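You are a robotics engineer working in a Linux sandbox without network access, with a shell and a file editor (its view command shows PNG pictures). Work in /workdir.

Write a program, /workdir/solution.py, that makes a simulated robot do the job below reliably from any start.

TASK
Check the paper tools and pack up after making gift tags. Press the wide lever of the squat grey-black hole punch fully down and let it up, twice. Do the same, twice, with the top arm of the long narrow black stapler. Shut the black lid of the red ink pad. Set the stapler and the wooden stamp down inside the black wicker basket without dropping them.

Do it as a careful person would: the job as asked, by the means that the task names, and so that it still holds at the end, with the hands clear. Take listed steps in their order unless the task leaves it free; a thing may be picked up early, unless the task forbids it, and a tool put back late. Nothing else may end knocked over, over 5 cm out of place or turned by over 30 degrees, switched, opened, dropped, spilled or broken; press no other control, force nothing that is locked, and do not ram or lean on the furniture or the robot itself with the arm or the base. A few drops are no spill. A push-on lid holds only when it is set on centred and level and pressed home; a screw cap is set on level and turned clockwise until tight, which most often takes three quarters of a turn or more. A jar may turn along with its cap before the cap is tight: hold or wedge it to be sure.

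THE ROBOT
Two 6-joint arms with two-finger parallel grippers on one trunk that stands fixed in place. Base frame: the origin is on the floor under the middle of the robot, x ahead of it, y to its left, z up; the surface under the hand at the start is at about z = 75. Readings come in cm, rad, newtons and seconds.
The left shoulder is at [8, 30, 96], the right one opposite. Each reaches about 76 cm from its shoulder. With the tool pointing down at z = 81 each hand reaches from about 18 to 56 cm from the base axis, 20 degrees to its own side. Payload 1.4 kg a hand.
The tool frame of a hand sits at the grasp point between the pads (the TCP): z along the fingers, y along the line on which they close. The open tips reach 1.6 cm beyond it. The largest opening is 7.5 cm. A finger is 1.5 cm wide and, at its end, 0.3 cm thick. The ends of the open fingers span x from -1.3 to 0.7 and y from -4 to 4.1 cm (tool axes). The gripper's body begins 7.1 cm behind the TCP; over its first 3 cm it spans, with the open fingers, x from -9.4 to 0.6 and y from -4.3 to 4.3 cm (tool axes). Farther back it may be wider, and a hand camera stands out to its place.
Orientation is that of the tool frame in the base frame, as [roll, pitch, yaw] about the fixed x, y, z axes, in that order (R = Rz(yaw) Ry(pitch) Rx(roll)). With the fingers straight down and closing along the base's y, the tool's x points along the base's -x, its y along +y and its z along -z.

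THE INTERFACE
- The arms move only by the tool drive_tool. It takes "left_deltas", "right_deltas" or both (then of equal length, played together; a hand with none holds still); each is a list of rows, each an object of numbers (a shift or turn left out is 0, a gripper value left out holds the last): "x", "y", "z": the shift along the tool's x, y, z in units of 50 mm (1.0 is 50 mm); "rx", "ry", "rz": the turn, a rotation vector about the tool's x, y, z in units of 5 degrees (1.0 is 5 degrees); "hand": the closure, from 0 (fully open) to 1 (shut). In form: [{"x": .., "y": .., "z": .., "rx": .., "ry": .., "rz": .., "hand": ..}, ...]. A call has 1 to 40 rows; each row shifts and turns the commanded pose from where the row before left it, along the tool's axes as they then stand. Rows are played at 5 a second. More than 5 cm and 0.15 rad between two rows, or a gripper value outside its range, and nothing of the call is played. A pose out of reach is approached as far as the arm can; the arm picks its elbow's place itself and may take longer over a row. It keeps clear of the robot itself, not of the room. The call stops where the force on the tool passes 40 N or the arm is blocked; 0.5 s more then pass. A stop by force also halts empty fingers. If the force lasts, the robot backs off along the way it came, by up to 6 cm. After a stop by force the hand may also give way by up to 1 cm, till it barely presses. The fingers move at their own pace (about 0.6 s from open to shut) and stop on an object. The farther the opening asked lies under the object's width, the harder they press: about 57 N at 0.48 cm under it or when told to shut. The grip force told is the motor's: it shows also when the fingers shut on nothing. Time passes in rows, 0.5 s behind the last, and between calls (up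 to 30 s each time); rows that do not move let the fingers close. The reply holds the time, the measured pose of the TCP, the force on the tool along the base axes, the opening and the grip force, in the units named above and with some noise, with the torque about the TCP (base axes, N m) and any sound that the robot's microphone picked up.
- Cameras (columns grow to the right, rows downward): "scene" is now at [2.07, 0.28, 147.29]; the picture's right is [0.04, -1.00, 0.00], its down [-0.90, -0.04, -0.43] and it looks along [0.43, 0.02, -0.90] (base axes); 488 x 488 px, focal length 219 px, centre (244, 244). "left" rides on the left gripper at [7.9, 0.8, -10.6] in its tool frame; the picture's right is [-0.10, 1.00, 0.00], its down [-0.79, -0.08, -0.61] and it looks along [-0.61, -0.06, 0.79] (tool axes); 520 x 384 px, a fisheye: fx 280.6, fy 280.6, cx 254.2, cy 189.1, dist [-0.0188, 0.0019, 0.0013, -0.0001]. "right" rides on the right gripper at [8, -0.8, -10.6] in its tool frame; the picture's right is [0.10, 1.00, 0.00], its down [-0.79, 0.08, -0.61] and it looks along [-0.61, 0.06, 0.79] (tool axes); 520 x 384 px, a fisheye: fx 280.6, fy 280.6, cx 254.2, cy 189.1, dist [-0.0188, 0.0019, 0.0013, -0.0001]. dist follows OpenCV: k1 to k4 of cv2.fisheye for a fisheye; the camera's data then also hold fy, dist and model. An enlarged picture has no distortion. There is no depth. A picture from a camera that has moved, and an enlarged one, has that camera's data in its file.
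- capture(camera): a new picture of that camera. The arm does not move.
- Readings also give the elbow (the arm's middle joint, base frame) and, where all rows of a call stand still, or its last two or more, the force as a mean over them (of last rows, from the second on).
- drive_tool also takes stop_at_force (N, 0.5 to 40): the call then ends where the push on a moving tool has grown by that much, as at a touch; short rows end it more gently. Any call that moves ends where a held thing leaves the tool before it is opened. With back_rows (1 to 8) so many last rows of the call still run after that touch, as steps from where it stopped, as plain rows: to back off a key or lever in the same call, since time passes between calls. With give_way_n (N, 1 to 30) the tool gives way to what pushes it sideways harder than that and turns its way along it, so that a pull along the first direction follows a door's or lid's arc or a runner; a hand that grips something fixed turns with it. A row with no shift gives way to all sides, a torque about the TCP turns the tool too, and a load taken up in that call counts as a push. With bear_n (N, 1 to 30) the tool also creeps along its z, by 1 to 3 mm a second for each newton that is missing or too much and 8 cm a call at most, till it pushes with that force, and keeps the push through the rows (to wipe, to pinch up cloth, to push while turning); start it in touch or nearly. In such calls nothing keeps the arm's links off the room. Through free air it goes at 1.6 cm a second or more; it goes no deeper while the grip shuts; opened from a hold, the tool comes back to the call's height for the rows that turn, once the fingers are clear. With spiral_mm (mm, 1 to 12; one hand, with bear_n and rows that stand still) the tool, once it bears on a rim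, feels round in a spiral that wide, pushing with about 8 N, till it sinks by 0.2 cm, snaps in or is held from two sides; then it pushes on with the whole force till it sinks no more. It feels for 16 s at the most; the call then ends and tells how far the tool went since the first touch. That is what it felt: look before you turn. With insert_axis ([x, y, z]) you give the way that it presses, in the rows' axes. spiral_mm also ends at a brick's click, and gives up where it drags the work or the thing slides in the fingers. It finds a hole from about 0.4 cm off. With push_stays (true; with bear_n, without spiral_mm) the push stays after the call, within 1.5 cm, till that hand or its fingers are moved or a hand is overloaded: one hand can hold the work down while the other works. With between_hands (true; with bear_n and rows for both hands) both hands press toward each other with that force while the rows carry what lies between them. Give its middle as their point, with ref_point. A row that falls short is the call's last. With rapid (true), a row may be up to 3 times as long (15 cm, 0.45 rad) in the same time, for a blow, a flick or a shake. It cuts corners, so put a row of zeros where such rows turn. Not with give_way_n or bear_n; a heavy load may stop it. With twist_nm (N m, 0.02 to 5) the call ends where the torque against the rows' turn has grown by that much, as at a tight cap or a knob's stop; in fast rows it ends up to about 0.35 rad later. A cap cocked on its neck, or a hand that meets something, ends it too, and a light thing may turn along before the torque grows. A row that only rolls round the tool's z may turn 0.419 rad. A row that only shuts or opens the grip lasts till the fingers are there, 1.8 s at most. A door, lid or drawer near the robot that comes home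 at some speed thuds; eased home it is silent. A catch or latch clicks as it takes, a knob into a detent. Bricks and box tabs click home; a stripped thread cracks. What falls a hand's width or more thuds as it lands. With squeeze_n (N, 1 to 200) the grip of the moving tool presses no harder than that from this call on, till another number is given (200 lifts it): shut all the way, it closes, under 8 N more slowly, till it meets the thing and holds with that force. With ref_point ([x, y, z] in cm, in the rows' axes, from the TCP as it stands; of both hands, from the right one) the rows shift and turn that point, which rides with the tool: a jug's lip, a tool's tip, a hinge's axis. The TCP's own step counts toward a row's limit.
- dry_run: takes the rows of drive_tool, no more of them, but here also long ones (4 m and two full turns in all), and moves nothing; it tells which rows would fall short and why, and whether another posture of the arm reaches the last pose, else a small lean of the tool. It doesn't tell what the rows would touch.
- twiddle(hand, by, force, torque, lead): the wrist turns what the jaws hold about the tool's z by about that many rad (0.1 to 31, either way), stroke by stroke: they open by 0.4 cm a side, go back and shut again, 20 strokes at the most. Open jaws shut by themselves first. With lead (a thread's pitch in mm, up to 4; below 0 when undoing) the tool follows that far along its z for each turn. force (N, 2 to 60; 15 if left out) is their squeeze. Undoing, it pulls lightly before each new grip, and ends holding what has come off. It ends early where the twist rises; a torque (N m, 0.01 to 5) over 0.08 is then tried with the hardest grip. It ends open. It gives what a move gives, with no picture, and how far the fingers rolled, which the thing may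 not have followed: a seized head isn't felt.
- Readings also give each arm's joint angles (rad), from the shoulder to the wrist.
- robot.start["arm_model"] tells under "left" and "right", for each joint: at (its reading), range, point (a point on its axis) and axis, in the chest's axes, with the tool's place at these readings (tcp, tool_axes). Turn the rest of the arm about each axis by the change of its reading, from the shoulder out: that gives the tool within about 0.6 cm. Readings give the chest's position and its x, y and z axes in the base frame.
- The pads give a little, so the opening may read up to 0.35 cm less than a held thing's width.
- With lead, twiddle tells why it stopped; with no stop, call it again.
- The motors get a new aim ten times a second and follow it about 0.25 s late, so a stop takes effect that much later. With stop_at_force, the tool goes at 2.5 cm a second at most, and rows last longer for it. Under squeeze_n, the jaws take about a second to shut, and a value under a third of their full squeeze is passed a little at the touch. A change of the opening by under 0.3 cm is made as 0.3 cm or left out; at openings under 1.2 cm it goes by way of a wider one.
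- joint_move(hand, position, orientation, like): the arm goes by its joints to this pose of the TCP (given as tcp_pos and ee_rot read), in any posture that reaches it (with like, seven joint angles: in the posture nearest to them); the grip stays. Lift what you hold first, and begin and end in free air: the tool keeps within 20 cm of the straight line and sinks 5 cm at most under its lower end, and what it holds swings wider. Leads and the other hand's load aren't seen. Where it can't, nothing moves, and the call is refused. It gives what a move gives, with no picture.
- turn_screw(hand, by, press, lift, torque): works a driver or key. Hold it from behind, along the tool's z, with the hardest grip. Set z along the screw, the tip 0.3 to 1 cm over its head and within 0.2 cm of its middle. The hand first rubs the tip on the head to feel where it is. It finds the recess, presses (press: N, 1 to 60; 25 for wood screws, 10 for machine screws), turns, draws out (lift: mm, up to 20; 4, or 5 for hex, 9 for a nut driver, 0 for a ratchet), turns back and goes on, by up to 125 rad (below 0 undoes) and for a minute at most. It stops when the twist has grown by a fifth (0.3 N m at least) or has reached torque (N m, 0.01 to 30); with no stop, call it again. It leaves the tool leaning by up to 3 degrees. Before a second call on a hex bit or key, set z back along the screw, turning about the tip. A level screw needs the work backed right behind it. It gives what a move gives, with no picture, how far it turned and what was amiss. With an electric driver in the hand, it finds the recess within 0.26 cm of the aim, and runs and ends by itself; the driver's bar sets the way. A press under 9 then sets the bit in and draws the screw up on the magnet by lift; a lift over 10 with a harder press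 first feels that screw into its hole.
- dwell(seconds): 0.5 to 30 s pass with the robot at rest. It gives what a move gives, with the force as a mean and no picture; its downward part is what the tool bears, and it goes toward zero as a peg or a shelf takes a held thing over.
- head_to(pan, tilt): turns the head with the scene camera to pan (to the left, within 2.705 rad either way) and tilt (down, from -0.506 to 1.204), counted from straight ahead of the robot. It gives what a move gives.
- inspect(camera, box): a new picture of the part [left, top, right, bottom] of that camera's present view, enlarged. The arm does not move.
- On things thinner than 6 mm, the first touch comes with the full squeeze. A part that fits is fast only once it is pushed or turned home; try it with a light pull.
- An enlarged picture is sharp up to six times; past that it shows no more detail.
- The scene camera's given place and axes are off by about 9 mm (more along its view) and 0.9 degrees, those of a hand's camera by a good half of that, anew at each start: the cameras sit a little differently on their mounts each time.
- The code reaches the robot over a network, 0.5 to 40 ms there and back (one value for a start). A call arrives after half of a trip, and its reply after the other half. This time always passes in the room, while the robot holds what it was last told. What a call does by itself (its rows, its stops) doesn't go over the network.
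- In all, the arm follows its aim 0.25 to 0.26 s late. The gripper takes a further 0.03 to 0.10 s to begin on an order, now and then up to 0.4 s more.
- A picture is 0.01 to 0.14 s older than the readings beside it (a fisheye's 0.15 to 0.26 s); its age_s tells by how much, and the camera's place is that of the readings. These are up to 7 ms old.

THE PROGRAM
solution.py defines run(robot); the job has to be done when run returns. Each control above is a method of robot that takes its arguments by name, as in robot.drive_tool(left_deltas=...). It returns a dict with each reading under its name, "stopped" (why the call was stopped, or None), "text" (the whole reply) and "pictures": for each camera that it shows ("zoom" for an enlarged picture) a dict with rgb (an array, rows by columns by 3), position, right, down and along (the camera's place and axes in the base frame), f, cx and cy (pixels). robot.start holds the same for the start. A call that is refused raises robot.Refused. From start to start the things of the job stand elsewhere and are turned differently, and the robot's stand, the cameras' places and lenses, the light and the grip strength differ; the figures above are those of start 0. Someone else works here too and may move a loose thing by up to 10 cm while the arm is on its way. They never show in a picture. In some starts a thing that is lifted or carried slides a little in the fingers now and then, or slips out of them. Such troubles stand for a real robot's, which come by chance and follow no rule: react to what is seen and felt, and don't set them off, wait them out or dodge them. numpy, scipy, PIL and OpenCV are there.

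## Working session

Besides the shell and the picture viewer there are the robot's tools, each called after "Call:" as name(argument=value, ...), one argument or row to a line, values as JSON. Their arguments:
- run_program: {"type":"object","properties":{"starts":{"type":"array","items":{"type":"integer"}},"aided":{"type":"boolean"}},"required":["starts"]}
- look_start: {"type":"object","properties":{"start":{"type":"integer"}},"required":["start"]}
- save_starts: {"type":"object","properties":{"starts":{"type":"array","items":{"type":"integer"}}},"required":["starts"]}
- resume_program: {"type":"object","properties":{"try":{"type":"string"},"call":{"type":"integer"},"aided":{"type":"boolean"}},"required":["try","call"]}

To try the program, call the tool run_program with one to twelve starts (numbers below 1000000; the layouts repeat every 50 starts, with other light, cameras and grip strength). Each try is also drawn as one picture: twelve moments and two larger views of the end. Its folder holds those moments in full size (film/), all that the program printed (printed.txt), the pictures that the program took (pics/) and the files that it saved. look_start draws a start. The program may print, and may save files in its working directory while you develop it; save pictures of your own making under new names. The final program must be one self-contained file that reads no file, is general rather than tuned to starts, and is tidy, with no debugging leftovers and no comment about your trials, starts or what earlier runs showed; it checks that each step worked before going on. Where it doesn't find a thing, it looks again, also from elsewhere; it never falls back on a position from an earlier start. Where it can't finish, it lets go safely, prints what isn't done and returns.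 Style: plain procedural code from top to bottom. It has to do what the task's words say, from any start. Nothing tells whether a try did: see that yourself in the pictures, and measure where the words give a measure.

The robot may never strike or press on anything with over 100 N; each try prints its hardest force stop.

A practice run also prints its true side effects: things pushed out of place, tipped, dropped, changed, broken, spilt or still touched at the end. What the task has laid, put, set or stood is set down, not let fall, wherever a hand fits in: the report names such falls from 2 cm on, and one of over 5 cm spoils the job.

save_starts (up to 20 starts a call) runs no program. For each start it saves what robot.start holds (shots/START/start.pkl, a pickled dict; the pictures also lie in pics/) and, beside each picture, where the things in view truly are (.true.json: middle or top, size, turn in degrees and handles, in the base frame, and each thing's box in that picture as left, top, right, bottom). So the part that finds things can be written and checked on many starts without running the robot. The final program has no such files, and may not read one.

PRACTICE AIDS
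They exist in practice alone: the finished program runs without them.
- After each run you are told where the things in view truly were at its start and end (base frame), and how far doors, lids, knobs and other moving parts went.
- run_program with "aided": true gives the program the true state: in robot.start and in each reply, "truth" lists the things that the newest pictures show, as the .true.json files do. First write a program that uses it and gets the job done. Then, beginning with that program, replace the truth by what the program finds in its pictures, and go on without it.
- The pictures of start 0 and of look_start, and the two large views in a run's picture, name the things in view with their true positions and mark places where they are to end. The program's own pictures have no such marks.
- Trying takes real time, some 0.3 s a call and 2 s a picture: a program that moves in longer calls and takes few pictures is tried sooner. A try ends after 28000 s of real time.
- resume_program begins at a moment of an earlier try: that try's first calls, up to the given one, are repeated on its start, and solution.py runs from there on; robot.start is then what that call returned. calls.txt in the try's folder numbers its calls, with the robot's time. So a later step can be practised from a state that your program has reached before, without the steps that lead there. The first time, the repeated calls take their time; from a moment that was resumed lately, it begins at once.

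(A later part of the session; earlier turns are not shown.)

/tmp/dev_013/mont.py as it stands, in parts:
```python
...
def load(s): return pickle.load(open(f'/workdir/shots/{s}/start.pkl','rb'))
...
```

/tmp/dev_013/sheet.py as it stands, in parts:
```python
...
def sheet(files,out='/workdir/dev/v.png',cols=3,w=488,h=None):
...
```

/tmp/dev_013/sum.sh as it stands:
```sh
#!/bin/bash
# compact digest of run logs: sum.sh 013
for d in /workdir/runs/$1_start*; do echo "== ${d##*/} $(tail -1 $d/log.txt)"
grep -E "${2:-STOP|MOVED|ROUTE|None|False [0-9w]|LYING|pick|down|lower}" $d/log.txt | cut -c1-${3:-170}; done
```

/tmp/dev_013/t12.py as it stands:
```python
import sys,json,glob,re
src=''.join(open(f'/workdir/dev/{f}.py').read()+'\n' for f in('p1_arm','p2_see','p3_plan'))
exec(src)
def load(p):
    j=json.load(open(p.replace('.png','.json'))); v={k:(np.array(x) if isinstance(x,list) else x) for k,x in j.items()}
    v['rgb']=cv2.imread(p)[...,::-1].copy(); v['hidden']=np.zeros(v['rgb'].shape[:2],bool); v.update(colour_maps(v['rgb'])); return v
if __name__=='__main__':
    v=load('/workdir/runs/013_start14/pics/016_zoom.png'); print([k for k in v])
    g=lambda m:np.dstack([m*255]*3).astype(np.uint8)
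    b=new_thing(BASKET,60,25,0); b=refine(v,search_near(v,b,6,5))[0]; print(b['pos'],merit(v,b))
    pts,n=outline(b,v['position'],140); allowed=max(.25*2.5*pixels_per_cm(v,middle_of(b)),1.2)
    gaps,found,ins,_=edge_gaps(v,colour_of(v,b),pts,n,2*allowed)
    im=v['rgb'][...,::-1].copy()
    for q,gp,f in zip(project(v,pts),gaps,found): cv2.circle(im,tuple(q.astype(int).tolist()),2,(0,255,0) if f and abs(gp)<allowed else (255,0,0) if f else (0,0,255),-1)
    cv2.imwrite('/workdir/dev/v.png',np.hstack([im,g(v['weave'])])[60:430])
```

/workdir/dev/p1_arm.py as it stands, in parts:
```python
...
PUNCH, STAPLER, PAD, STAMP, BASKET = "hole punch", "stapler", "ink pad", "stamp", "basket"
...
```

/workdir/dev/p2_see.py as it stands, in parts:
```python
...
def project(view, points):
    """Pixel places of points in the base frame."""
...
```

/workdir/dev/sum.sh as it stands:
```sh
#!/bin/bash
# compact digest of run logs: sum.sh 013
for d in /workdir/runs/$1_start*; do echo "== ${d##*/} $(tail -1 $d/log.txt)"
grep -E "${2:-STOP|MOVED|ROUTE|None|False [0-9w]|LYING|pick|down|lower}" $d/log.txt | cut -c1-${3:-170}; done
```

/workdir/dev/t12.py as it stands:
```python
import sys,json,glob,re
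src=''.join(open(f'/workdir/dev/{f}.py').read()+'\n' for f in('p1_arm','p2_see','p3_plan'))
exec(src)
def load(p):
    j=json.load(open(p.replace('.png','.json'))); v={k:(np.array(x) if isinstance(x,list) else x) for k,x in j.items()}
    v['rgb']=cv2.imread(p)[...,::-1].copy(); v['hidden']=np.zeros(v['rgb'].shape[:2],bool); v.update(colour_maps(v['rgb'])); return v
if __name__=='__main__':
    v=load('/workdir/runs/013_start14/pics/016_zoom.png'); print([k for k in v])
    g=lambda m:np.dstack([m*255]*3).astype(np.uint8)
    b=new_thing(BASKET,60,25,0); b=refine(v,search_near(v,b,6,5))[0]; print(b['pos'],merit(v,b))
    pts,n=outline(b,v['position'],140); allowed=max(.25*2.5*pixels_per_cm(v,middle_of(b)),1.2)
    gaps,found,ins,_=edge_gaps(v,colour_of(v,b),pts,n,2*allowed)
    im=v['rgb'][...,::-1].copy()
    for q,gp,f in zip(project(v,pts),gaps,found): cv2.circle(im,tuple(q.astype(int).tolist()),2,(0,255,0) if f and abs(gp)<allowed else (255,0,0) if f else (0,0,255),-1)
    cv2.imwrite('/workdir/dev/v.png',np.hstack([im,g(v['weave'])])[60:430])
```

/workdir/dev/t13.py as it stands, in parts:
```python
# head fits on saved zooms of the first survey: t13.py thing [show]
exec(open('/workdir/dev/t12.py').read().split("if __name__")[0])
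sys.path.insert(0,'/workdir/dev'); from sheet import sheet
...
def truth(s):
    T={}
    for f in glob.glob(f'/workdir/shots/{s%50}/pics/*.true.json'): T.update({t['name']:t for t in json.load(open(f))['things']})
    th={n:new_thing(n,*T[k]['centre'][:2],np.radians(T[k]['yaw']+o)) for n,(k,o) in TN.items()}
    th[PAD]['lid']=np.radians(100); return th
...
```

Call:
run_program(
  starts=[25,5,9,10,11,13,15,19],
  aided=true,
)

```text
start 25: the program ran to its end; ended at 359 s after 221 calls; force stops 0; side effects: none; picture: runs/017_start25/film.png
truly, at the start (base frame, cm): hole punch lever middle [43.0, -20.0, 80.8], turned to -0.0 degrees (shut 0.0, open 16.0); stapler arm middle [39.7, -4.2, 79.1], turned to -0.0 degrees (shut 0.0, open 9.0); ink pad lid middle [61.9, -24.0, 79.4], turned to 100.0 degrees (shut 0.0, open 180.0); stapler middle [39.7, -4.1, 76.6], turned -102.0 degrees; boo basket middle [55.0, 20.0, 84.6], turned 0.0 degrees; boo stamp middle [63.3, -3.7, 78.6], turned 37.0 degrees; hole punch middle [42.0, -20.0, 76.9], turned 90.0 degrees; ink pad middle [57.0, -24.0, 75.7], turned -90.0 degrees; wooden gift tag middle [45.0, 60.0, 75.2], turned -90.0 degrees; pouch of peanut butter cups middle [70.5, -42.5, 84.7], turned -112.0 degrees; wooden gift tag middle [65.0, 60.0, 75.2], turned -90.0 degrees; tumbler lid middle [68.5, -61.5, 92.0], turned -80.0 degrees; halloween tumbler middle [68.5, -61.5, 83.6], turned -80.0 degrees
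truly, at the end (base frame, cm): hole punch lever middle [43.0, -20.0, 80.8], turned to -0.0 degrees (shut 0.0, open 16.0); stapler arm middle [50.7, 20.3, 79.7], turned to -0.0 degrees (shut 0.0, open 9.0); ink pad lid middle [56.8, -24.0, 76.7], turned to -0.0 degrees (shut 0.0, open 180.0); stapler middle [50.5, 20.2, 77.2], turned 19.0 degrees; boo basket middle [55.0, 20.0, 84.6], turned 0.0 degrees; boo stamp middle [66.2, 24.1, 79.2], turned 99.0 degrees; wooden gift tag middle [45.0, 60.0, 75.2], turned -90.0 degrees; hole punch middle [42.0, -20.0, 76.9], turned 90.0 degrees; tumbler lid middle [68.5, -61.5, 92.0], turned -80.0 degrees; ink pad middle [56.8, -24.0, 75.7], turned -90.0 degrees; wooden gift tag middle [65.0, 60.0, 75.2], turned -90.0 degrees
truly, parts that move: hole punch lever turns from 0 (shut) to 16 (open) degrees: -0 at the start, -0 to 16 on the way, -0 at the end; stapler arm turns from 0 (shut) to 9 (open) degrees: -0 at the start, -0 to 9 on the way, -0 at the end; ink pad lid turns from 0 (shut) to 180 (open) degrees: 100 at the start, -0 to 100 on the way, -0 at the end; bath bomb box flap turns from 0 (shut) to 150 (open) degrees: 0 at the start, 0 to 0 on the way, 0 at the end
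All done.

start 5: the program ran to its end; ended at 345 s after 169 calls; force stops 0; side effects: none; picture: runs/017_start5/film.png
truly, at the start (base frame, cm): hole punch lever middle [43.0, -20.0, 80.8], turned to -0.0 degrees (shut 0.0, open 16.0); stapler arm middle [41.5, 0.9, 79.1], turned to -0.0 degrees (shut 0.0, open 9.0); ink pad lid middle [61.9, -24.0, 79.4], turned to 100.0 degrees (shut 0.0, open 180.0); stapler middle [41.6, 0.9, 76.6], turned -177.0 degrees; boo basket middle [45.1, 25.3, 84.6], turned -99.0 degrees; boo stamp middle [58.7, -8.8, 78.6], turned -147.0 degrees; hole punch middle [42.0, -20.0, 76.9], turned 90.0 degrees; ink pad middle [57.0, -24.0, 75.7], turned -90.0 degrees; wooden gift tag middle [45.0, 60.0, 75.2], turned -90.0 degrees; pouch of peanut butter cups middle [70.5, -42.5, 84.7], turned -112.0 degrees; wooden gift tag middle [65.0, 60.0, 75.2], turned -90.0 degrees; tumbler lid middle [68.5, -61.5, 92.0], turned -80.0 degrees; halloween tumbler middle [68.5, -61.5, 83.6], turned -80.0 degrees
truly, at the end (base frame, cm): hole punch lever middle [43.0, -20.0, 80.8], turned to -0.0 degrees (shut 0.0, open 16.0); stapler arm middle [46.4, 29.6, 79.7], turned to -0.0 degrees (shut 0.0, open 9.0); ink pad lid middle [56.9, -24.0, 76.7], turned to -0.0 degrees (shut 0.0, open 180.0); stapler middle [46.5, 29.8, 77.2], turned -116.0 degrees; boo basket middle [45.3, 25.6, 84.6], turned -99.0 degrees; boo stamp middle [44.2, 16.3, 79.2], turned 160.0 degrees; wooden gift tag middle [45.0, 60.0, 75.2], turned -90.0 degrees; hole punch middle [42.0, -20.0, 76.9], turned 90.0 degrees; tumbler lid middle [68.5, -61.5, 92.0], turned -80.0 degrees; ink pad middle [56.9, -24.0, 75.7], turned -90.0 degrees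; halloween tumbler middle [68.5, -61.5, 83.6], turned -80.0 degrees
truly, parts that move: hole punch lever turns from 0 (shut) to 16 (open) degrees: -0 at the start, -0 to 16 on the way, -0 at the end; stapler arm turns from 0 (shut) to 9 (open) degrees: -0 at the start, -0 to 9 on the way, -0 at the end; ink pad lid turns from 0 (shut) to 180 (open) degrees: 100 at the start, -0 to 100 on the way, -0 at the end; bath bomb box flap turns from 0 (shut) to 150 (open) degrees: 0 at the start, 0 to 0 on the way, 0 at the end
All done.

start 9: the program ran to its end; ended at 335 s after 174 calls; force stops 0; side effects: none; picture: runs/017_start9/film.png
truly, at the start (base frame, cm): hole punch lever middle [38.0, -10.0, 80.8], turned to -0.0 degrees (shut 0.0, open 16.0); stapler arm middle [43.4, 3.2, 79.1], turned to -0.0 degrees (shut 0.0, open 9.0); ink pad lid middle [56.9, -14.0, 79.4], turned to 100.0 degrees (shut 0.0, open 180.0); stapler middle [43.5, 3.2, 76.6], turned -172.0 degrees; boo basket middle [43.8, 34.2, 84.6], turned -104.0 degrees; boo stamp middle [55.1, 8.2, 78.6], turned 111.0 degrees; hole punch middle [37.0, -10.0, 76.9], turned 90.0 degrees; ink pad middle [52.0, -14.0, 75.7], turned -90.0 degrees; pouch of peanut butter cups middle [65.5, -32.5, 84.7], turned -112.0 degrees; tumbler lid middle [63.5, -51.5, 92.0], turned -80.0 degrees; halloween tumbler middle [63.5, -51.5, 83.6], turned -80.0 degrees; straw middle [55.8, -60.0, 75.4], turned -87.0 degrees; wooden gift tag middle [40.0, 70.0, 75.2], turned -90.0 degrees; pouch of crispy chocolates middle [80.0, -41.5, 84.5], turned -102.0 degrees; black bath bomb box middle [74.8, 5.2, 80.4], turned -79.0 degrees
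truly, at the end (base frame, cm): hole punch lever middle [38.0, -10.0, 80.8], turned to -0.0 degrees (shut 0.0, open 16.0); stapler arm middle [43.0, 31.2, 79.7], turned to -0.0 degrees (shut 0.0, open 9.0); ink pad lid middle [51.9, -14.0, 76.7], turned to -0.0 degrees (shut 0.0, open 180.0); stapler middle [42.9, 31.0, 77.2], turned 67.0 degrees; boo basket middle [43.8, 34.2, 84.6], turned -104.0 degrees; boo stamp middle [48.0, 42.4, 79.2], turned 170.0 degrees; wooden gift tag middle [40.0, 70.0, 75.2], turned -90.0 degrees; tumbler lid middle [63.5, -51.5, 92.0], turned -80.0 degrees; halloween tumbler middle [63.5, -51.5, 83.6], turned -80.0 degrees; straw middle [55.8, -60.0, 75.4], turned -87.0 degrees; pouch of peanut butter cups middle [65.5, -32.5, 84.7], turned -112.0 degrees
truly, parts that move: hole punch lever turns from 0 (shut) to 16 (open) degrees: -0 at the start, -0 to 16 on the way, -0 at the end; stapler arm turns from 0 (shut) to 9 (open) degrees: -0 at the start, -0 to 9 on the way, -0 at the end; ink pad lid turns from 0 (shut) to 180 (open) degrees: 100 at the start, -0 to 100 on the way, -0 at the end; bath bomb box flap turns from 0 (shut) to 150 (open) degrees: 0 at the start, 0 to 0 on the way, 0 at the end
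All done.

start 10: the program ran to its end; ended at 319 s after 162 calls; force stops 0; side effects: none; picture: runs/017_start10/film.png
truly, at the start (base frame, cm): hole punch lever middle [38.0, -20.0, 80.8], turned to -0.0 degrees (shut 0.0, open 16.0); stapler arm middle [45.0, 3.9, 79.1], turned to -0.0 degrees (shut 0.0, open 9.0); ink pad lid middle [56.9, -24.0, 79.4], turned to 100.0 degrees (shut 0.0, open 180.0); stapler middle [45.1, 3.9, 76.6], turned 160.0 degrees; boo basket middle [47.0, 32.5, 84.6], turned 89.0 degrees; boo stamp middle [58.9, -5.6, 78.6], turned 93.0 degrees; hole punch middle [37.0, -20.0, 76.9], turned 90.0 degrees; ink pad middle [52.0, -24.0, 75.7], turned -90.0 degrees; pouch of peanut butter cups middle [65.5, -42.5, 84.7], turned -112.0 degrees; wooden gift tag middle [40.0, 60.0, 75.2], turned -90.0 degrees; wooden gift tag middle [60.0, 60.0, 75.2], turned -90.0 degrees; tumbler lid middle [63.5, -61.5, 92.0], turned -80.0 degrees; halloween tumbler middle [63.5, -61.5, 83.6], turned -80.0 degrees; black bath bomb box middle [74.8, -4.8, 80.4], turned -79.0 degrees; straw middle [55.8, -70.0, 75.4], turned -87.0 degrees
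truly, at the end (base frame, cm): hole punch lever middle [38.0, -20.0, 80.8], turned to -0.0 degrees (shut 0.0, open 16.0); stapler arm middle [46.6, 27.7, 79.7], turned to -0.0 degrees (shut 0.0, open 9.0); ink pad lid middle [51.8, -24.0, 76.7], turned to -0.0 degrees (shut 0.0, open 180.0); stapler middle [46.7, 27.6, 77.2], turned 115.0 degrees; boo basket middle [47.0, 32.5, 84.6], turned 89.0 degrees; boo stamp middle [52.2, 37.6, 79.2], turned 141.0 degrees; wooden gift tag middle [40.0, 60.0, 75.2], turned -90.0 degrees; tumbler lid middle [63.5, -61.5, 92.0], turned -80.0 degrees; hole punch middle [37.0, -20.0, 76.9], turned 90.0 degrees; halloween tumbler middle [63.5, -61.5, 83.6], turned -80.0 degrees; wooden gift tag middle [60.0, 60.0, 75.2], turned -90.0 degrees; pouch of peanut butter cups middle [65.5, -42.5, 84.7], turned -112.0 degrees; straw middle [55.8, -70.0, 75.4], turned -87.0 degrees; ink pad middle [51.8, -24.0, 75.7], turned -90.0 degrees
truly, parts that move: hole punch lever turns from 0 (shut) to 16 (open) degrees: -0 at the start, -0 to 16 on the way, -0 at the end; stapler arm turns from 0 (shut) to 9 (open) degrees: -0 at the start, -0 to 9 on the way, -0 at the end; ink pad lid turns from 0 (shut) to 180 (open) degrees: 100 at the start, -0 to 100 on the way, -0 at the end; bath bomb box flap turns from 0 (shut) to 150 (open) degrees: 0 at the start, 0 to 0 on the way, 0 at the end
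All done.

start 11: the program ran to its end; ended at 327 s after 177 calls; force stops 0; side effects: none; picture: runs/017_start11/film.png
truly, at the start (base frame, cm): hole punch lever middle [38.0, -15.0, 80.8], turned to -0.0 degrees (shut 0.0, open 16.0); stapler arm middle [42.1, -1.3, 79.1], turned to -0.0 degrees (shut 0.0, open 9.0); ink pad lid middle [56.9, -19.0, 79.4], turned to 100.0 degrees (shut 0.0, open 180.0); stapler middle [42.2, -1.3, 76.6], turned 170.0 degrees; boo basket middle [48.8, 30.1, 84.6], turned -93.0 degrees; boo stamp middle [61.6, 0.6, 78.6], turned -86.0 degrees; hole punch middle [37.0, -15.0, 76.9], turned 90.0 degrees; ink pad middle [52.0, -19.0, 75.7], turned -90.0 degrees; pouch of peanut butter cups middle [65.5, -37.5, 84.7], turned -112.0 degrees; tumbler lid middle [63.5, -56.5, 92.0], turned -80.0 degrees; halloween tumbler middle [63.5, -56.5, 83.6], turned -80.0 degrees; wooden gift tag middle [40.0, 65.0, 75.2], turned -90.0 degrees; straw middle [55.8, -65.0, 75.4], turned -87.0 degrees; wooden gift tag middle [60.0, 65.0, 75.2], turned -90.0 degrees; pouch of crispy chocolates middle [80.0, -46.5, 84.5], turned -102.0 degrees
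truly, at the end (base frame, cm): hole punch lever middle [38.0, -15.0, 80.8], turned to -0.0 degrees (shut 0.0, open 16.0); stapler arm middle [51.3, 34.1, 79.7], turned to -0.0 degrees (shut 0.0, open 9.0); ink pad lid middle [51.9, -19.0, 76.7], turned to -0.0 degrees (shut 0.0, open 180.0); stapler middle [51.3, 34.2, 77.2], turned -85.0 degrees; boo basket middle [48.8, 30.1, 84.6], turned -93.0 degrees; boo stamp middle [48.9, 20.4, 79.2], turned -144.0 degrees; wooden gift tag middle [40.0, 65.0, 75.2], turned -90.0 degrees; tumbler lid middle [63.5, -56.5, 92.0], turned -80.0 degrees; halloween tumbler middle [63.5, -56.5, 83.6], turned -80.0 degrees; straw middle [55.8, -65.0, 75.4], turned -87.0 degrees; hole punch middle [37.0, -15.0, 76.9], turned 90.0 degrees; pouch of peanut butter cups middle [65.5, -37.5, 84.7], turned -112.0 degrees; wooden gift tag middle [60.0, 65.0, 75.2], turned -90.0 degrees; ink pad middle [51.9, -19.0, 75.7], turned -90.0 degrees
truly, parts that move: hole punch lever turns from 0 (shut) to 16 (open) degrees: -0 at the start, -0 to 16 on the way, -0 at the end; stapler arm turns from 0 (shut) to 9 (open) degrees: -0 at the start, -0 to 9 on the way, -0 at the end; ink pad lid turns from 0 (shut) to 180 (open) degrees: 100 at the start, -0 to 100 on the way, -0 at the end; bath bomb box flap turns from 0 (shut) to 150 (open) degrees: 0 at the start, 0 to 0 on the way, 0 at the end
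All done.

start 13: the program ran to its end; ended at 392 s after 185 calls; force stops 0; side effects: none; picture: runs/017_start13/film.png
truly, at the start (base frame, cm): hole punch lever middle [43.0, -20.0, 80.8], turned to -0.0 degrees (shut 0.0, open 16.0); stapler arm middle [46.0, -5.1, 79.1], turned to -0.0 degrees (shut 0.0, open 9.0); ink pad lid middle [61.9, -24.0, 79.4], turned to 100.0 degrees (shut 0.0, open 180.0); stapler middle [45.9, -5.2, 76.6], turned 39.0 degrees; boo basket middle [55.0, 20.0, 84.6], turned 0.0 degrees; boo stamp middle [58.9, -13.3, 78.6], turned 2.0 degrees; hole punch middle [42.0, -20.0, 76.9], turned 90.0 degrees; ink pad middle [57.0, -24.0, 75.7], turned -90.0 degrees; wooden gift tag middle [45.0, 60.0, 75.2], turned -90.0 degrees; pouch of peanut butter cups middle [70.5, -42.5, 84.7], turned -112.0 degrees; wooden gift tag middle [65.0, 60.0, 75.2], turned -90.0 degrees; tumbler lid middle [68.5, -61.5, 92.0], turned -80.0 degrees; halloween tumbler middle [68.5, -61.5, 83.6], turned -80.0 degrees
truly, at the end (base frame, cm): hole punch lever middle [43.0, -20.0, 80.8], turned to -0.0 degrees (shut 0.0, open 16.0); stapler arm middle [59.8, 22.2, 79.7], turned to -0.0 degrees (shut 0.0, open 9.0); ink pad lid middle [56.9, -24.0, 76.7], turned to -0.0 degrees (shut 0.0, open 180.0); stapler middle [59.7, 22.2, 77.2], turned 10.0 degrees; boo basket middle [55.3, 20.0, 84.6], turned 0.0 degrees; boo stamp middle [47.0, 16.0, 79.2], turned -90.0 degrees; wooden gift tag middle [45.0, 60.0, 75.2], turned -90.0 degrees; hole punch middle [42.0, -20.0, 76.9], turned 90.0 degrees; tumbler lid middle [68.5, -61.5, 92.0], turned -80.0 degrees
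truly, parts that move: hole punch lever turns from 0 (shut) to 16 (open) degrees: -0 at the start, -0 to 16 on the way, -0 at the end; stapler arm turns from 0 (shut) to 9 (open) degrees: -0 at the start, -0 to 9 on the way, -0 at the end; ink pad lid turns from 0 (shut) to 180 (open) degrees: 100 at the start, -0 to 100 on the way, -0 at the end; bath bomb box flap turns from 0 (shut) to 150 (open) degrees: 0 at the start, 0 to 0 on the way, 0 at the end
All done.

start 15: the program ran to its end; ended at 393 s after 188 calls; force stops 0; side effects: none; picture: runs/017_start15/film.png
truly, at the start (base frame, cm): hole punch lever middle [38.0, -15.0, 80.8], turned to -0.0 degrees (shut 0.0, open 16.0); stapler arm middle [43.3, 2.7, 79.1], turned to -0.0 degrees (shut 0.0, open 9.0); ink pad lid middle [56.9, -19.0, 79.4], turned to 100.0 degrees (shut 0.0, open 180.0); stapler middle [43.2, 2.6, 76.6], turned 56.0 degrees; boo basket middle [50.0, 25.0, 84.6], turned 0.0 degrees; boo stamp middle [56.6, -1.7, 78.6], turned -65.0 degrees; hole punch middle [37.0, -15.0, 76.9], turned 90.0 degrees; ink pad middle [52.0, -19.0, 75.7], turned -90.0 degrees; pouch of peanut butter cups middle [65.5, -37.5, 84.7], turned -112.0 degrees; tumbler lid middle [63.5, -56.5, 92.0], turned -80.0 degrees; halloween tumbler middle [63.5, -56.5, 83.6], turned -80.0 degrees; wooden gift tag middle [40.0, 65.0, 75.2], turned -90.0 degrees; straw middle [55.8, -65.0, 75.4], turned -87.0 degrees; wooden gift tag middle [60.0, 65.0, 75.2], turned -90.0 degrees; pouch of crispy chocolates middle [80.0, -46.5, 84.5], turned -102.0 degrees
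truly, at the end (base frame, cm): hole punch lever middle [38.0, -15.0, 80.8], turned to -0.0 degrees (shut 0.0, open 16.0); stapler arm middle [55.3, 27.4, 79.7], turned to -0.0 degrees (shut 0.0, open 9.0); ink pad lid middle [51.9, -19.0, 76.7], turned to -0.0 degrees (shut 0.0, open 180.0); stapler middle [55.2, 27.4, 77.2], turned -4.0 degrees; boo basket middle [50.1, 25.0, 84.6], turned 0.0 degrees; boo stamp middle [42.7, 23.1, 79.2], turned 131.0 degrees; wooden gift tag middle [40.0, 65.0, 75.2], turned -90.0 degrees; tumbler lid middle [63.5, -56.5, 92.0], turned -80.0 degrees; halloween tumbler middle [63.5, -56.5, 83.6], turned -80.0 degrees; straw middle [55.8, -65.0, 75.4], turned -87.0 degrees; pouch of peanut butter cups middle [65.5, -37.5, 84.7], turned -112.0 degrees; hole punch middle [37.0, -15.0, 76.9], turned 90.0 degrees; wooden gift tag middle [60.0, 65.0, 75.2], turned -90.0 degrees
truly, parts that move: hole punch lever turns from 0 (shut) to 16 (open) degrees: -0 at the start, -0 to 16 on the way, -0 at the end; stapler arm turns from 0 (shut) to 9 (open) degrees: -0 at the start, -0 to 9 on the way, -0 at the end; ink pad lid turns from 0 (shut) to 180 (open) degrees: 100 at the start, -0 to 100 on the way, -0 at the end; bath bomb box flap turns from 0 (shut) to 150 (open) degrees: 0 at the start, 0 to 0 on the way, 0 at the end
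All done.

start 19: the program ran to its end; ended at 332 s after 166 calls; force stops 0; side effects: none; picture: runs/017_start19/film.png
truly, at the start (base frame, cm): hole punch lever middle [43.0, -15.0, 80.8], turned to -0.0 degrees (shut 0.0, open 16.0); stapler arm middle [47.3, -1.5, 79.1], turned to -0.0 degrees (shut 0.0, open 9.0); ink pad lid middle [61.9, -19.0, 79.4], turned to 100.0 degrees (shut 0.0, open 180.0); stapler middle [47.4, -1.5, 76.6], turned 170.0 degrees; boo basket middle [49.6, 29.3, 84.6], turned -105.0 degrees; boo stamp middle [58.5, -1.4, 78.6], turned -104.0 degrees; hole punch middle [42.0, -15.0, 76.9], turned 90.0 degrees; ink pad middle [57.0, -19.0, 75.7], turned -90.0 degrees; pouch of peanut butter cups middle [70.5, -37.5, 84.7], turned -112.0 degrees; wooden gift tag middle [45.0, 65.0, 75.2], turned -90.0 degrees; tumbler lid middle [68.5, -56.5, 92.0], turned -80.0 degrees; halloween tumbler middle [68.5, -56.5, 83.6], turned -80.0 degrees; straw middle [60.8, -65.0, 75.4], turned -87.0 degrees
truly, at the end (base frame, cm): hole punch lever middle [43.0, -15.0, 80.8], turned to -0.0 degrees (shut 0.0, open 16.0); stapler arm middle [52.6, 33.4, 79.7], turned to -0.0 degrees (shut 0.0, open 9.0); ink pad lid middle [56.9, -19.0, 76.7], turned to -0.0 degrees (shut 0.0, open 180.0); stapler middle [52.7, 33.5, 77.2], turned -100.0 degrees; boo basket middle [49.6, 29.3, 84.6], turned -105.0 degrees; boo stamp middle [45.1, 19.6, 79.2], turned -179.0 degrees; wooden gift tag middle [45.0, 65.0, 75.2], turned -90.0 degrees; tumbler lid middle [68.5, -56.5, 92.0], turned -80.0 degrees; hole punch middle [42.0, -15.0, 76.9], turned 90.0 degrees; halloween tumbler middle [68.5, -56.5, 83.6], turned -80.0 degrees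; straw middle [60.8, -65.0, 75.4], turned -87.0 degrees
truly, parts that move: hole punch lever turns from 0 (shut) to 16 (open) degrees: -0 at the start, -0 to 16 on the way, -0 at the end; stapler arm turns from 0 (shut) to 9 (open) degrees: -0 at the start, -0 to 9 on the way, -0 at the end; ink pad lid turns from 0 (shut) to 180 (open) degrees: 100 at the start, -0 to 100 on the way, -0 at the end; bath bomb box flap turns from 0 (shut) to 150 (open) degrees: 0 at the start, 0 to 0 on the way, 0 at the end
All done.
```

```bash
cd /workdir
dev/sum.sh 017 'STOP|MOVED|ROUTE|REACH|(press|pick|down [0-9]+|check [0-9]+|lid [0-9]+|lower) False|pick.*False|LYING|plan.*None' 170; for n in punch apler pad stamp; do echo; echo -n "$n: "; grep -h " check " runs/017*/log.txt | grep "$n" | sed -E 's/.* ([0-9.]+) ([0-9.]+) \[.*/\1\/\2/' | sort -n | tr '\n' ' '; done; echo; grep -h " down " runs/01[67]*/log.txt | sed -E 's/.*F \[[^]]*\] //' | cut -c1-60 | paste - - - 
```

```text
== 017_start10 319 end calls 162 wall 321
291   MOVED boo stamp [58.9,-5.6,78.6] 93.0 -> [59.1,-5,79.1] 111.0 tilt 16 call 150
314   MOVED boo stamp [52.5,37.9,79.6] 160.0 -> [52.2,37.6,79.2] 141.0 tilt 0 call 161
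== 017_start11 327 end calls 177 wall 352
== 017_start13 392 end calls 185 wall 404
== 017_start15 393 end calls 188 wall 405
290   MOVED boo stamp [56.6,-1.7,78.6] -65.0 -> [56.6,-1.2,78.7] -65.0 tilt 2 call 145
== 017_start19 332 end calls 166 wall 353
== 017_start25 359 end calls 221 wall 423
17   insp stamp[17,36.4]48LYING 0.25 
17   insp stamp[18.5,13.9]79LYING 0.45 
17   insp stamp[14.5,10.9]88LYING 0.4 
17   insp stamp[18.2,1.6]-42LYING 0.54 
17   insp stamp[16.6,1.7]-44LYING 0.5 
17   insp stamp[13.2,9.7]-33LYING 0.46 
84   insp stamp[18.8,0.4]-42LYING 0.54 
84   insp stamp[16.5,0.6]-44LYING 0.5 
84   insp stamp[12.7,10.8]-34LYING 0.58 
84 locate 61 asket[-0.2,0.1]1 k pad[0,0.3]1 punch[0.4,0.3]0 apler[0.1,0.2]1 stamp[12.7,10.8]-34LYING
138   STOP 92 stopped in row 4 (left hand): the arm was blocked (hand on something outside); the commanded pose is now the measured one
151   insp stamp[13,8.7]-43LYING 0.42 
151   insp stamp[19.4,6.7]-40LYING 0.39 
151   insp stamp[17.7,0.5]-42LYING 0.53 
151   insp stamp[16.7,0.6]-44LYING 0.52 
151   insp stamp[13,8.7]-43LYING 0.42 
195   insp stamp[21.2,7.1]-35LYING 0.43 
195   insp stamp[20.4,0.3]-31LYING 0.53 
195   insp stamp[15.2,0.6]-43LYING 0.48 
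195   insp stamp[22.8,6.4]-52LYING 0.37 
195   insp stamp[20.7,11.6]-43LYING 0.46 
195   insp stamp[18,0.5]-42LYING 0.53 
195   insp stamp[15.1,0.6]-43LYING 0.48 
195   insp stamp[22.8,6.4]-52LYING 0.35 
266   insp stamp[22,4.5]-33LYING 0.44 
266   insp stamp[18.4,0.5]-42LYING 0.54 
266   insp stamp[15.1,0.6]-43LYING 0.44 
266   insp stamp[13,8.7]-44LYING 0.38 
272   insp stamp[20.8,6.9]-36LYING 0.41 
272   insp stamp[14.3,9]81LYING 0.39 
272   insp stamp[23.9,-6.8]34LYING 0.37 
272   insp stamp[17.2,0.4]-43LYING 0.51 
272   insp stamp[16.8,-11.5]-54LYING 0.54 
272   insp stamp[14.8,0.6]-44LYING 0.47 
== 017_start5 345 end calls 169 wall 351
17   insp apler[42.4,-12.8]-9LYING 0.41 
17   insp apler[31.2,-44.8]-115LYING 0.34 
17   insp apler[42.6,1.8]164LYING 0.35 
17   insp apler[42.9,-7.8]-17LYING 0.34 
17   insp apler[41.6,0.4]-161LYING 0.39 
17   insp apler[35.3,-1.8]99LYING 0.43 
199   REACH 107 left hand out of reach,approached as far as the arm can: row 7 (row 7: the arm would meet the robots body; short by 0.4 cm and 0.0 rad)
201 plan 107 stapler None
== 017_start9 335 end calls 174 wall 347

punch: 0.97/0.73 0.97/0.74 0.97/0.76 0.97/0.76 0.97/0.81 0.98/0.68 0.98/0.76 0.98/0.82 0.98/0.83 0.99/0.66 0.99/0.7 0.99/0.71 0.99/0.71 0.99/0.73 0.99/0.83 1.0/0.64 
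apler: 0.68/0.96 0.73/0.78 0.73/0.79 0.74/0.8 0.75/0.59 0.76/0.62 0.76/0.77 0.81/0.71 0.85/0.71 0.86/0.88 0.86/0.88 0.87/1.0 0.87/1.0 0.94/0.69 0.94/1.0 0.94/1.0 0.95/0.64 0.95/0.88 0.95/1.0 0.98/0.67 0.98/0.93 0.98/1.0 0.99/0.94 1.0/0.69 
pad: 0.96/0.5 0.98/0.51 0.98/0.61 0.99/0.56 0.99/0.56 0.99/0.58 0.99/0.6 1.0/0.51 
stamp: 0.84/1.0 0.87/1.0 0.87/1.0 0.9/1.0 0.9/1.0 0.92/1.0 0.93/1.0 0.94/1.0 0.98/1.0 0.98/1.0 
w 3.38 apler[-0.1,-0.3]-6 [75.6,78.9] 1 -0.0	w 2.61 stamp[0.1,-0.1]-5 [75.6,82.9] 1 -0.0	w 3.43 apler[0.1,0.3]3 [75.6,78.8] 0 0.0
w 2.62 stamp[-2.2,-0.4]-5 [75.6,83.2] 5 -0.0	w 3.48 apler[0.1,-0.6]1 [75.6,79] 3 -0.0	w 2.64 stamp[-1.6,-0.9]3 [75,82.3] 1 -0.0
w 2.64 stamp[0.5,-1]-3 [75.6,83] 4 -0.0	w 3.39 apler[0.9,0.1]-0 [75.6,80.2] 5 -0.0	w 2.76 stamp[-1.6,0]5 [75,82.3] 1 -0.0
w 2.69 stamp[-0,0.1]0 [75.6,83] 4 -0.0	w 3.46 apler[-0.4,-0.1]-3 [75.6,78.9] 2 -0.0	w 2.7 stamp[0.2,-1.5]0 [75.6,83] 5 -0.0
w 3.46 apler[-0.7,0.1]3 [75.6,78.9] 1 -0.0	w 2.68 stamp[-1.1,-0.1]5 [75.6,82.8] 1 -0.0	w 3.45 apler[-0.3,0.1]-4 [75,78.6] 3 0.2
w 3.42 apler[-0.2,0.3]2 [75.6,78.8] 0 -0.0	w 2.7 stamp[-1.1,1.5]-4 [75.6,82.8] 1 -0.0	w 3.55 apler[-0.1,-0]1 [75.6,79.1] 1 -0.0
w 2.7 stamp[-1.5,1.3]5 [75.6,83] 5 -0.0	w 3.43 apler[-0,0]1 [75.6,78.9] 1 0.1	w 2.61 stamp[-1.1,-0.5]-18 [75.5,84.1] 19 -0.0
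w 3.45 apler[0,0.4]2 [75.6,79.2] 2 -0.0	w 2.76 stamp[-0.7,0.5]2 [75.6,82.9] 1 -0.0	w 3.52 apler[-1.1,0.2]-2 [75.6,79.1] 1 -0.0
w 2.74 stamp[-0.7,0]-3 [75,82.3] 3 -0.0	w 2.69 stamp[-0,0.3]-0 [75.6,83.2] 4 -0.0	w 3.47 apler[-0.5,-0.2]1 [75.6,78.9] 1 -0.0
w 2.68 stamp[-1,-0.7]3 [75,82.2] 0 -0.0	w 2.68 stamp[-0,0.4]1 [75.6,82.8] 0 -0.0	w 3.37 apler[-0.4,-0.4]2 [75.6,79.5] 5 0.5
w 2.71 stamp[-0.2,1.3]0 [75.6,83.4] 7 -0.0	w 3.51 apler[0.2,-0.1]1 [75.6,79.1] 2 1.3	w 2.7 stamp[-1.2,-0.1]-5 [75.6,82.9] 1 -0.0
w 3.56 apler[-0.7,-0.1]0 [75.6,79] 4 -0.0	w 2.62 stamp[-0.5,0.6]-3 [75.6,83] 4 -0.0	w 3.46 apler[-0.3,0.1]2 [75.6,78.9] 2 1.9
w 2.63 stamp[-0.3,-0.1]2 [75.6,83] 3 -0.0		
```

```bash
cd /workdir; grep -E "stamp" runs/017_start25/log.txt | grep -v LYING | cut -c1-150 | head -14; echo; sed -n 2,16p runs/017_start5/log.txt | grep -v LYING | cut -c1-150; grep -A8 REACH runs/017_start5/log.txt | grep -v insp| cut -c1-150; echo; tail -12 runs/017_start10/log.txt | cut -c1-170; python3 - <<'E'
import cv2,numpy as np,glob,sys
sys.path.insert(0,'dev'); from sheet import sheet
a=sorted(glob.glob('runs/017_start25/v*_head.jpg'))[0]; b=sorted(glob.glob('runs/017_start5/v*_head.jpg'))[0]
c=sorted(glob.glob('runs/017_start10/v*_chk.jpg'))[-1]
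sheet([cv2.imread(a)[60:330,60:420],cv2.imread(b)[60:330,60:420],cv2.imread(c)],cols=3,w=520,h=390)
E
```

```text
17   insp stamp[16.5,2]-52 0.38 
17   insp stamp[-20.3,37.8]49 0.42 
84   insp stamp[16.7,0.8]-48 0.37 
151   insp stamp[16.6,0.8]-49 0.4 
195   insp stamp[16.7,0.8]-47 0.38 
195   insp stamp[16.6,0.8]-47 0.39 
266   insp stamp[16.5,0.8]-47 0.39 
266   insp stamp[15.7,-4.4]37 0.37 
272   insp stamp[16.2,0.7]-50 0.37 
272   insp stamp[21.7,-12.8]-51 0.46 
272   insp stamp[22.6,0.1]-35 0.4 
280   insp stamp[16.3,0.8]-56 0.35 
280   insp stamp[0,0.3]-1 0.82 
280 locate 187 asket[0,0.2]1 k pad[0.3,0.3]179 punch[0.5,0.2]0 stamp[0,0.3]-1

17   insp asket[0.1,-1.1]0 0.87 
17   insp k pad[0.3,-0.5]0 0.94 100
17   insp punch[0.3,-0.4]-0 0.87 
17   insp apler[0.3,-0.6]-0 0.74 
17   insp apler[44,-7.6]-4 0.31 
17   insp apler[41.6,4.4]0 0.53 
17   insp stamp[0.3,-0.6]-1 0.96 
17 locate 26 asket[0.1,-1.1]0 k pad[0.3,-0.5]0 punch[0.3,-0.4]-0 apler[0.3,-0.6]-0 stamp[0.3,-0.6]-1
35 sight 30 right punch[0.2,0.2]3 z 0.5 0.94 mount 0.43
199   REACH 107 left hand out of reach,approached as far as the arm can: row 7 (row 7: the arm would meet the robots body; short by 0.4 cm and 0.0 rad
201 plan 107 stapler None
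212 locate 110 asket[-0.2,-0.1]0 k pad[0.2,0.6]-180 punch[0.2,0.6]-0 apler[0.1,0.5]-0 stamp[0.2,0.4]-8
230 sight 115 left apler[0.3,0.9]1 z -0.1 0.92 mount 0.46
230 plan 115 stapler (left,(9.8),50,True)
242 check 122 True apler[0.3,0.9]1 0.68 0.96 [-0.4,-0.5]
249 pick 126 stapler True w 3.56 [40.7,2.1,78.5] 3
256 locate 128 asket[0,0.5]-0
268    lower True [0.5,0.4,0] [-0.2/6.8/-2N/3.3,-0.0/4.8/-1N/1.3,0.1/4.0/0N/0.6,0.8/3.9/4N/0.6,1.5/3.8/6N/0.6,0.5/3.9/1N/0.6]

262 sight 132 left stamp[-0.9,-0.4]-0 z 1.5 0.86 mount 0.51
269 sight 136 left stamp[-0.4,-1.1]-0 z 1.4 0.86 mount 0.51
276 sight 140 left stamp[-0.6,-0.4]0 z 1.4 0.93 mount 0.51
276 plan 140 stamp (left,(4.2),35,True)
285 check 145 True stamp[-0.6,-0.4]0 0.93 1.0 [0.4,-0.2]
291   MOVED boo stamp [58.9,-5.6,78.6] 93.0 -> [59.1,-5,79.1] 111.0 tilt 16 call 150
294 pick 151 stamp True w 2.61 [59.4,-5.2,84.3] 17
303 locate 153 asket[-0.3,-1]-1
313    lower True [1,0.2,1.1] [0.7/7.5/1N/2.7,0.7/5.4/2N/0.5,1.5/5.3/6N/0.5,2.3/5.3/10N/0.5,0.8/5.4/-1N/0.5]
313 down 159 True True F [1,-0,-1] w 2.61 stamp[-1.1,-0.5]-18 [75.5,84.1] 19 -0.0
314   MOVED boo stamp [52.5,37.9,79.6] 160.0 -> [52.2,37.6,79.2] 141.0 tilt 0 call 161
319 end calls 162 wall 321
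```

View /workdir/dev/v.png

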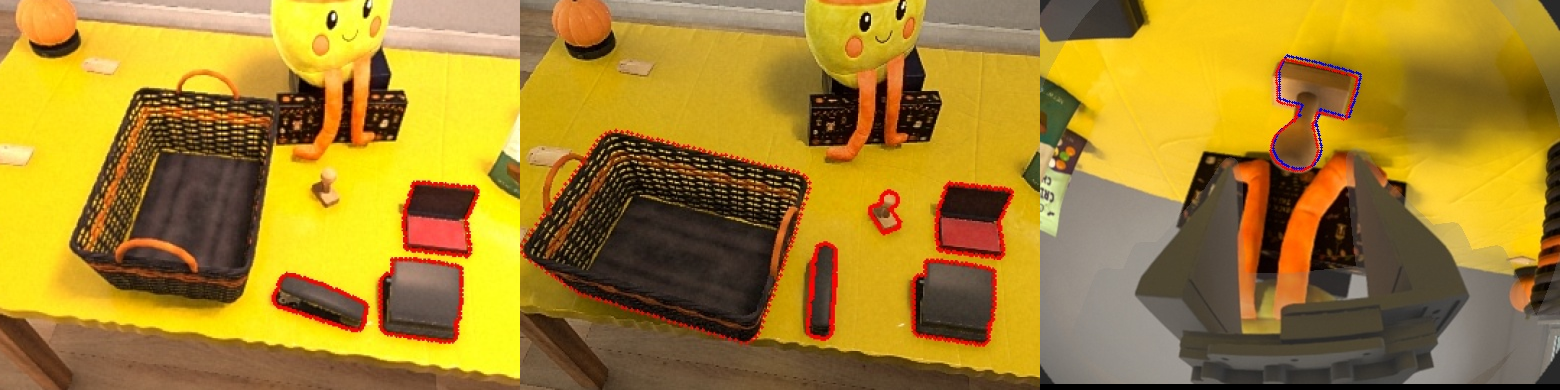

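```bash
cd /workdir; export OMP_NUM_THREADS=1; grep -m3 "asket" runs/017_start25/log.txt | cut -c1-120; cat > /tmp/p.py <<'E'
src=open('/workdir/dev/t13.py').read(); exec(src[:src.rindex("if __name__")])
v=load('/workdir/runs/017_start25/pics/015_zoom.png'); w=load('/workdir/runs/017_start25/pics/014_scene.png')
T=truth(25)
im=cv2.GaussianBlur(v['rgb'].astype(np.float32),(0,0),.7); r,g,b=np.moveaxis(im,-1,0); hue=np.degrees(np.arctan2(1.732*(g-b),2*r-g-b)); br=im.max(2); sat=(br-im.min(2))/(br+8)
pc=(hue>40)&(hue<70)&(sat>.5)&(br>90)
for lo,hi in((90,150),(150,200),(200,248),(248,256)): m=pc&(br>=lo)&(br<hi); print(lo,m.sum(),np.percentile(hue[m],[10,50,90]).round())
for p in ([0,0,6.8],[0,0,5.5],[-1.5,0,1.6],[1.5,.5,1.6],[0,0,3]):
    q=project(v,T[STAMP]['pos']+T[STAMP]['rot']@p+[0,1.4,0]).round().astype(int); print(im[q[1],q[0]].round(),hue[q[1],q[0]].round(),sat[q[1],q[0]].round(2))
sheet([v['rgb'][...,::-1].copy()]+[np.dstack([x[c]*255 for c in('solid','cloth','wood')]).astype(np.uint8) for x in(v,w)],cols=3,w=488,h=488)
E
python3 /tmp/p.py
```

```text
84   insp asket[-0.2,0.1]1 0.9 
84 locate 61 asket[-0.2,0.1]1 k pad[0,0.3]1 punch[0.4,0.3]0 apler[0.1,0.2]1 stamp[12.7,10.8]-34LYING
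151 locate 103 asket[-0.2,0.2]1 k pad[-0.1,0.3]1 punch[0.2,0.3]-0 apler[0.1,0.3]1 None
90 1911 [40. 44. 55.]
150 2106 [41. 45. 50.]
200 5329 [42. 46. 54.]
248 59268 [52. 55. 60.]
[255. 221. 129.] 45.0 0.48
[247. 180.  96.] 34.0 0.59
[255. 203. 123.] 37.0 0.5
[123.  71.  32.] 25.0 0.69
[170.  98.  36.] 28.0 0.75
```

View /workdir/dev/v.png

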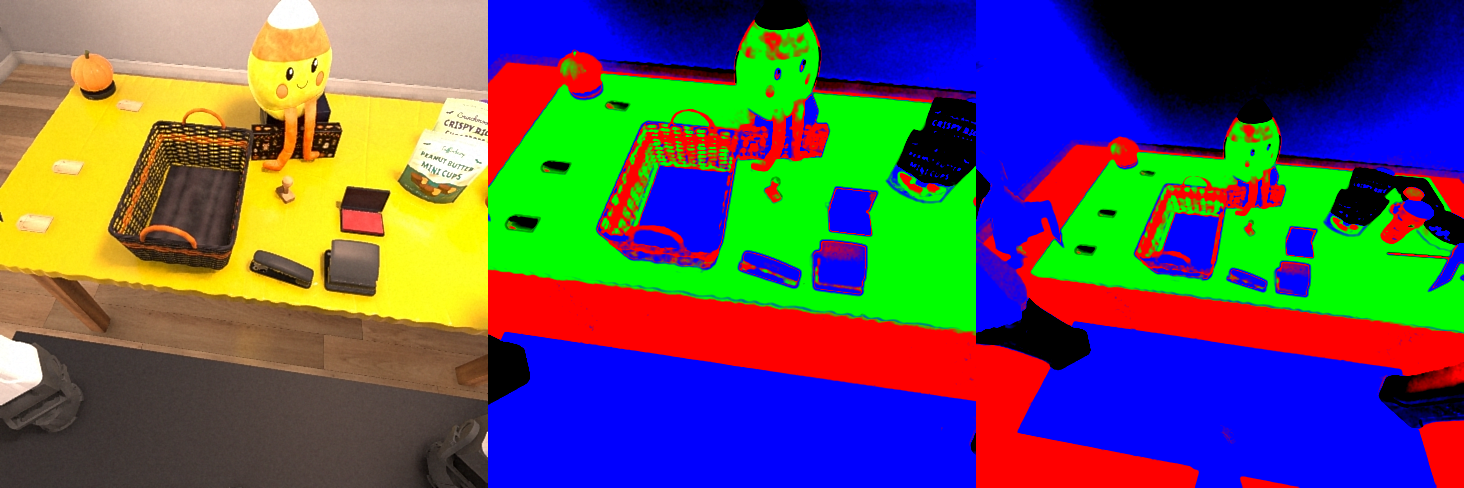

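Call:
save_starts(
  starts=[50,51,52,53,54,55,56,57,58,59,60,61,62,63,64,65,66,67,68,69],
)

```text
shots/50: start.pkl, pics/000_scene.true.json, pics/000_right.true.json, pics/000_left.true.json
shots/51: start.pkl, pics/000_scene.true.json, pics/000_right.true.json, pics/000_left.true.json
shots/52: start.pkl, pics/000_scene.true.json, pics/000_right.true.json, pics/000_left.true.json
shots/53: start.pkl, pics/000_scene.true.json, pics/000_right.true.json, pics/000_left.true.json
shots/54: start.pkl, pics/000_scene.true.json, pics/000_right.true.json, pics/000_left.true.json
shots/55: start.pkl, pics/000_scene.true.json, pics/000_right.true.json, pics/000_left.true.json
shots/56: start.pkl, pics/000_scene.true.json, pics/000_right.true.json, pics/000_left.true.json
shots/57: start.pkl, pics/000_scene.true.json, pics/000_right.true.json, pics/000_left.true.json
shots/58: start.pkl, pics/000_scene.true.json, pics/000_right.true.json, pics/000_left.true.json
shots/59: start.pkl, pics/000_scene.true.json, pics/000_right.true.json, pics/000_left.true.json
shots/60: start.pkl, pics/000_scene.true.json, pics/000_right.true.json, pics/000_left.true.json
shots/61: start.pkl, pics/000_scene.true.json, pics/000_right.true.json, pics/000_left.true.json
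shots/62: start.pkl, pics/000_scene.true.json, pics/000_right.true.json, pics/000_left.true.json
shots/63: start.pkl, pics/000_scene.true.json, pics/000_right.true.json, pics/000_left.true.json
shots/64: start.pkl, pics/000_scene.true.json, pics/000_right.true.json, pics/000_left.true.json
shots/65: start.pkl, pics/000_scene.true.json, pics/000_right.true.json, pics/000_left.true.json
shots/66: start.pkl, pics/000_scene.true.json, pics/000_right.true.json, pics/000_left.true.json
shots/67: start.pkl, pics/000_scene.true.json, pics/000_right.true.json, pics/000_left.true.json
shots/68: start.pkl, pics/000_scene.true.json, pics/000_right.true.json, pics/000_left.true.json
shots/69: start.pkl, pics/000_scene.true.json, pics/000_right.true.json, pics/000_left.true.json
```

```bash
cd /workdir
cat > /tmp/p.py <<'E'
import cv2,numpy as np,glob,os
out=[]
for d in sorted(glob.glob('/workdir/shots/*'),key=lambda d:int(d.split('/')[-1])):
    f=glob.glob(d+'/pics/*scene.png')[0]; im=cv2.imread(f)[...,::-1].astype(np.float32)
    r,g,b=np.moveaxis(im,-1,0); hue=np.degrees(np.arctan2(1.732*(g-b),2*r-g-b)); br=im.max(2); sat=(br-im.min(2))/(br+8)
    pc=(hue>38)&(hue<70)&(sat>.5)&(br>90); m=np.median(im[pc],0)
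    out.append('%s:%d,%d,%d/%d'%(d.split('/')[-1],*m,100*(br[pc]>248).mean()))
print(' '.join(out))
E
python3 /tmp/p.py
```

```text
0:231,205,60/0 1:228,187,33/1 2:254,213,50/75 3:193,158,29/0 4:213,173,27/0 5:206,164,22/0 6:249,224,66/53 7:205,171,33/0 8:246,200,36/42 9:216,177,21/0 10:241,193,24/29 11:254,218,52/68 12:226,186,50/0 13:184,153,26/0 14:249,210,46/50 15:216,170,17/0 16:232,185,24/5 17:185,162,17/0 18:223,176,19/9 19:221,184,35/3 20:206,166,32/0 21:245,213,60/18 22:235,196,25/22 23:223,181,30/1 24:200,167,22/0 25:254,227,33/73 26:249,208,36/51 27:206,166,27/0 28:240,193,26/40 29:249,197,28/50 50:192,159,23/0 51:209,179,35/0 52:241,199,27/27 53:236,189,36/19 54:254,234,78/64 55:199,164,34/0 56:238,210,68/10 57:244,203,27/42 58:216,174,21/0 59:217,171,21/0 60:248,221,66/38 61:216,176,28/0 62:254,217,37/69 63:232,195,35/2 64:215,170,22/15 65:225,180,29/0 66:214,185,42/0 67:238,192,32/16 68:230,186,32/20 69:239,217,69/2
```

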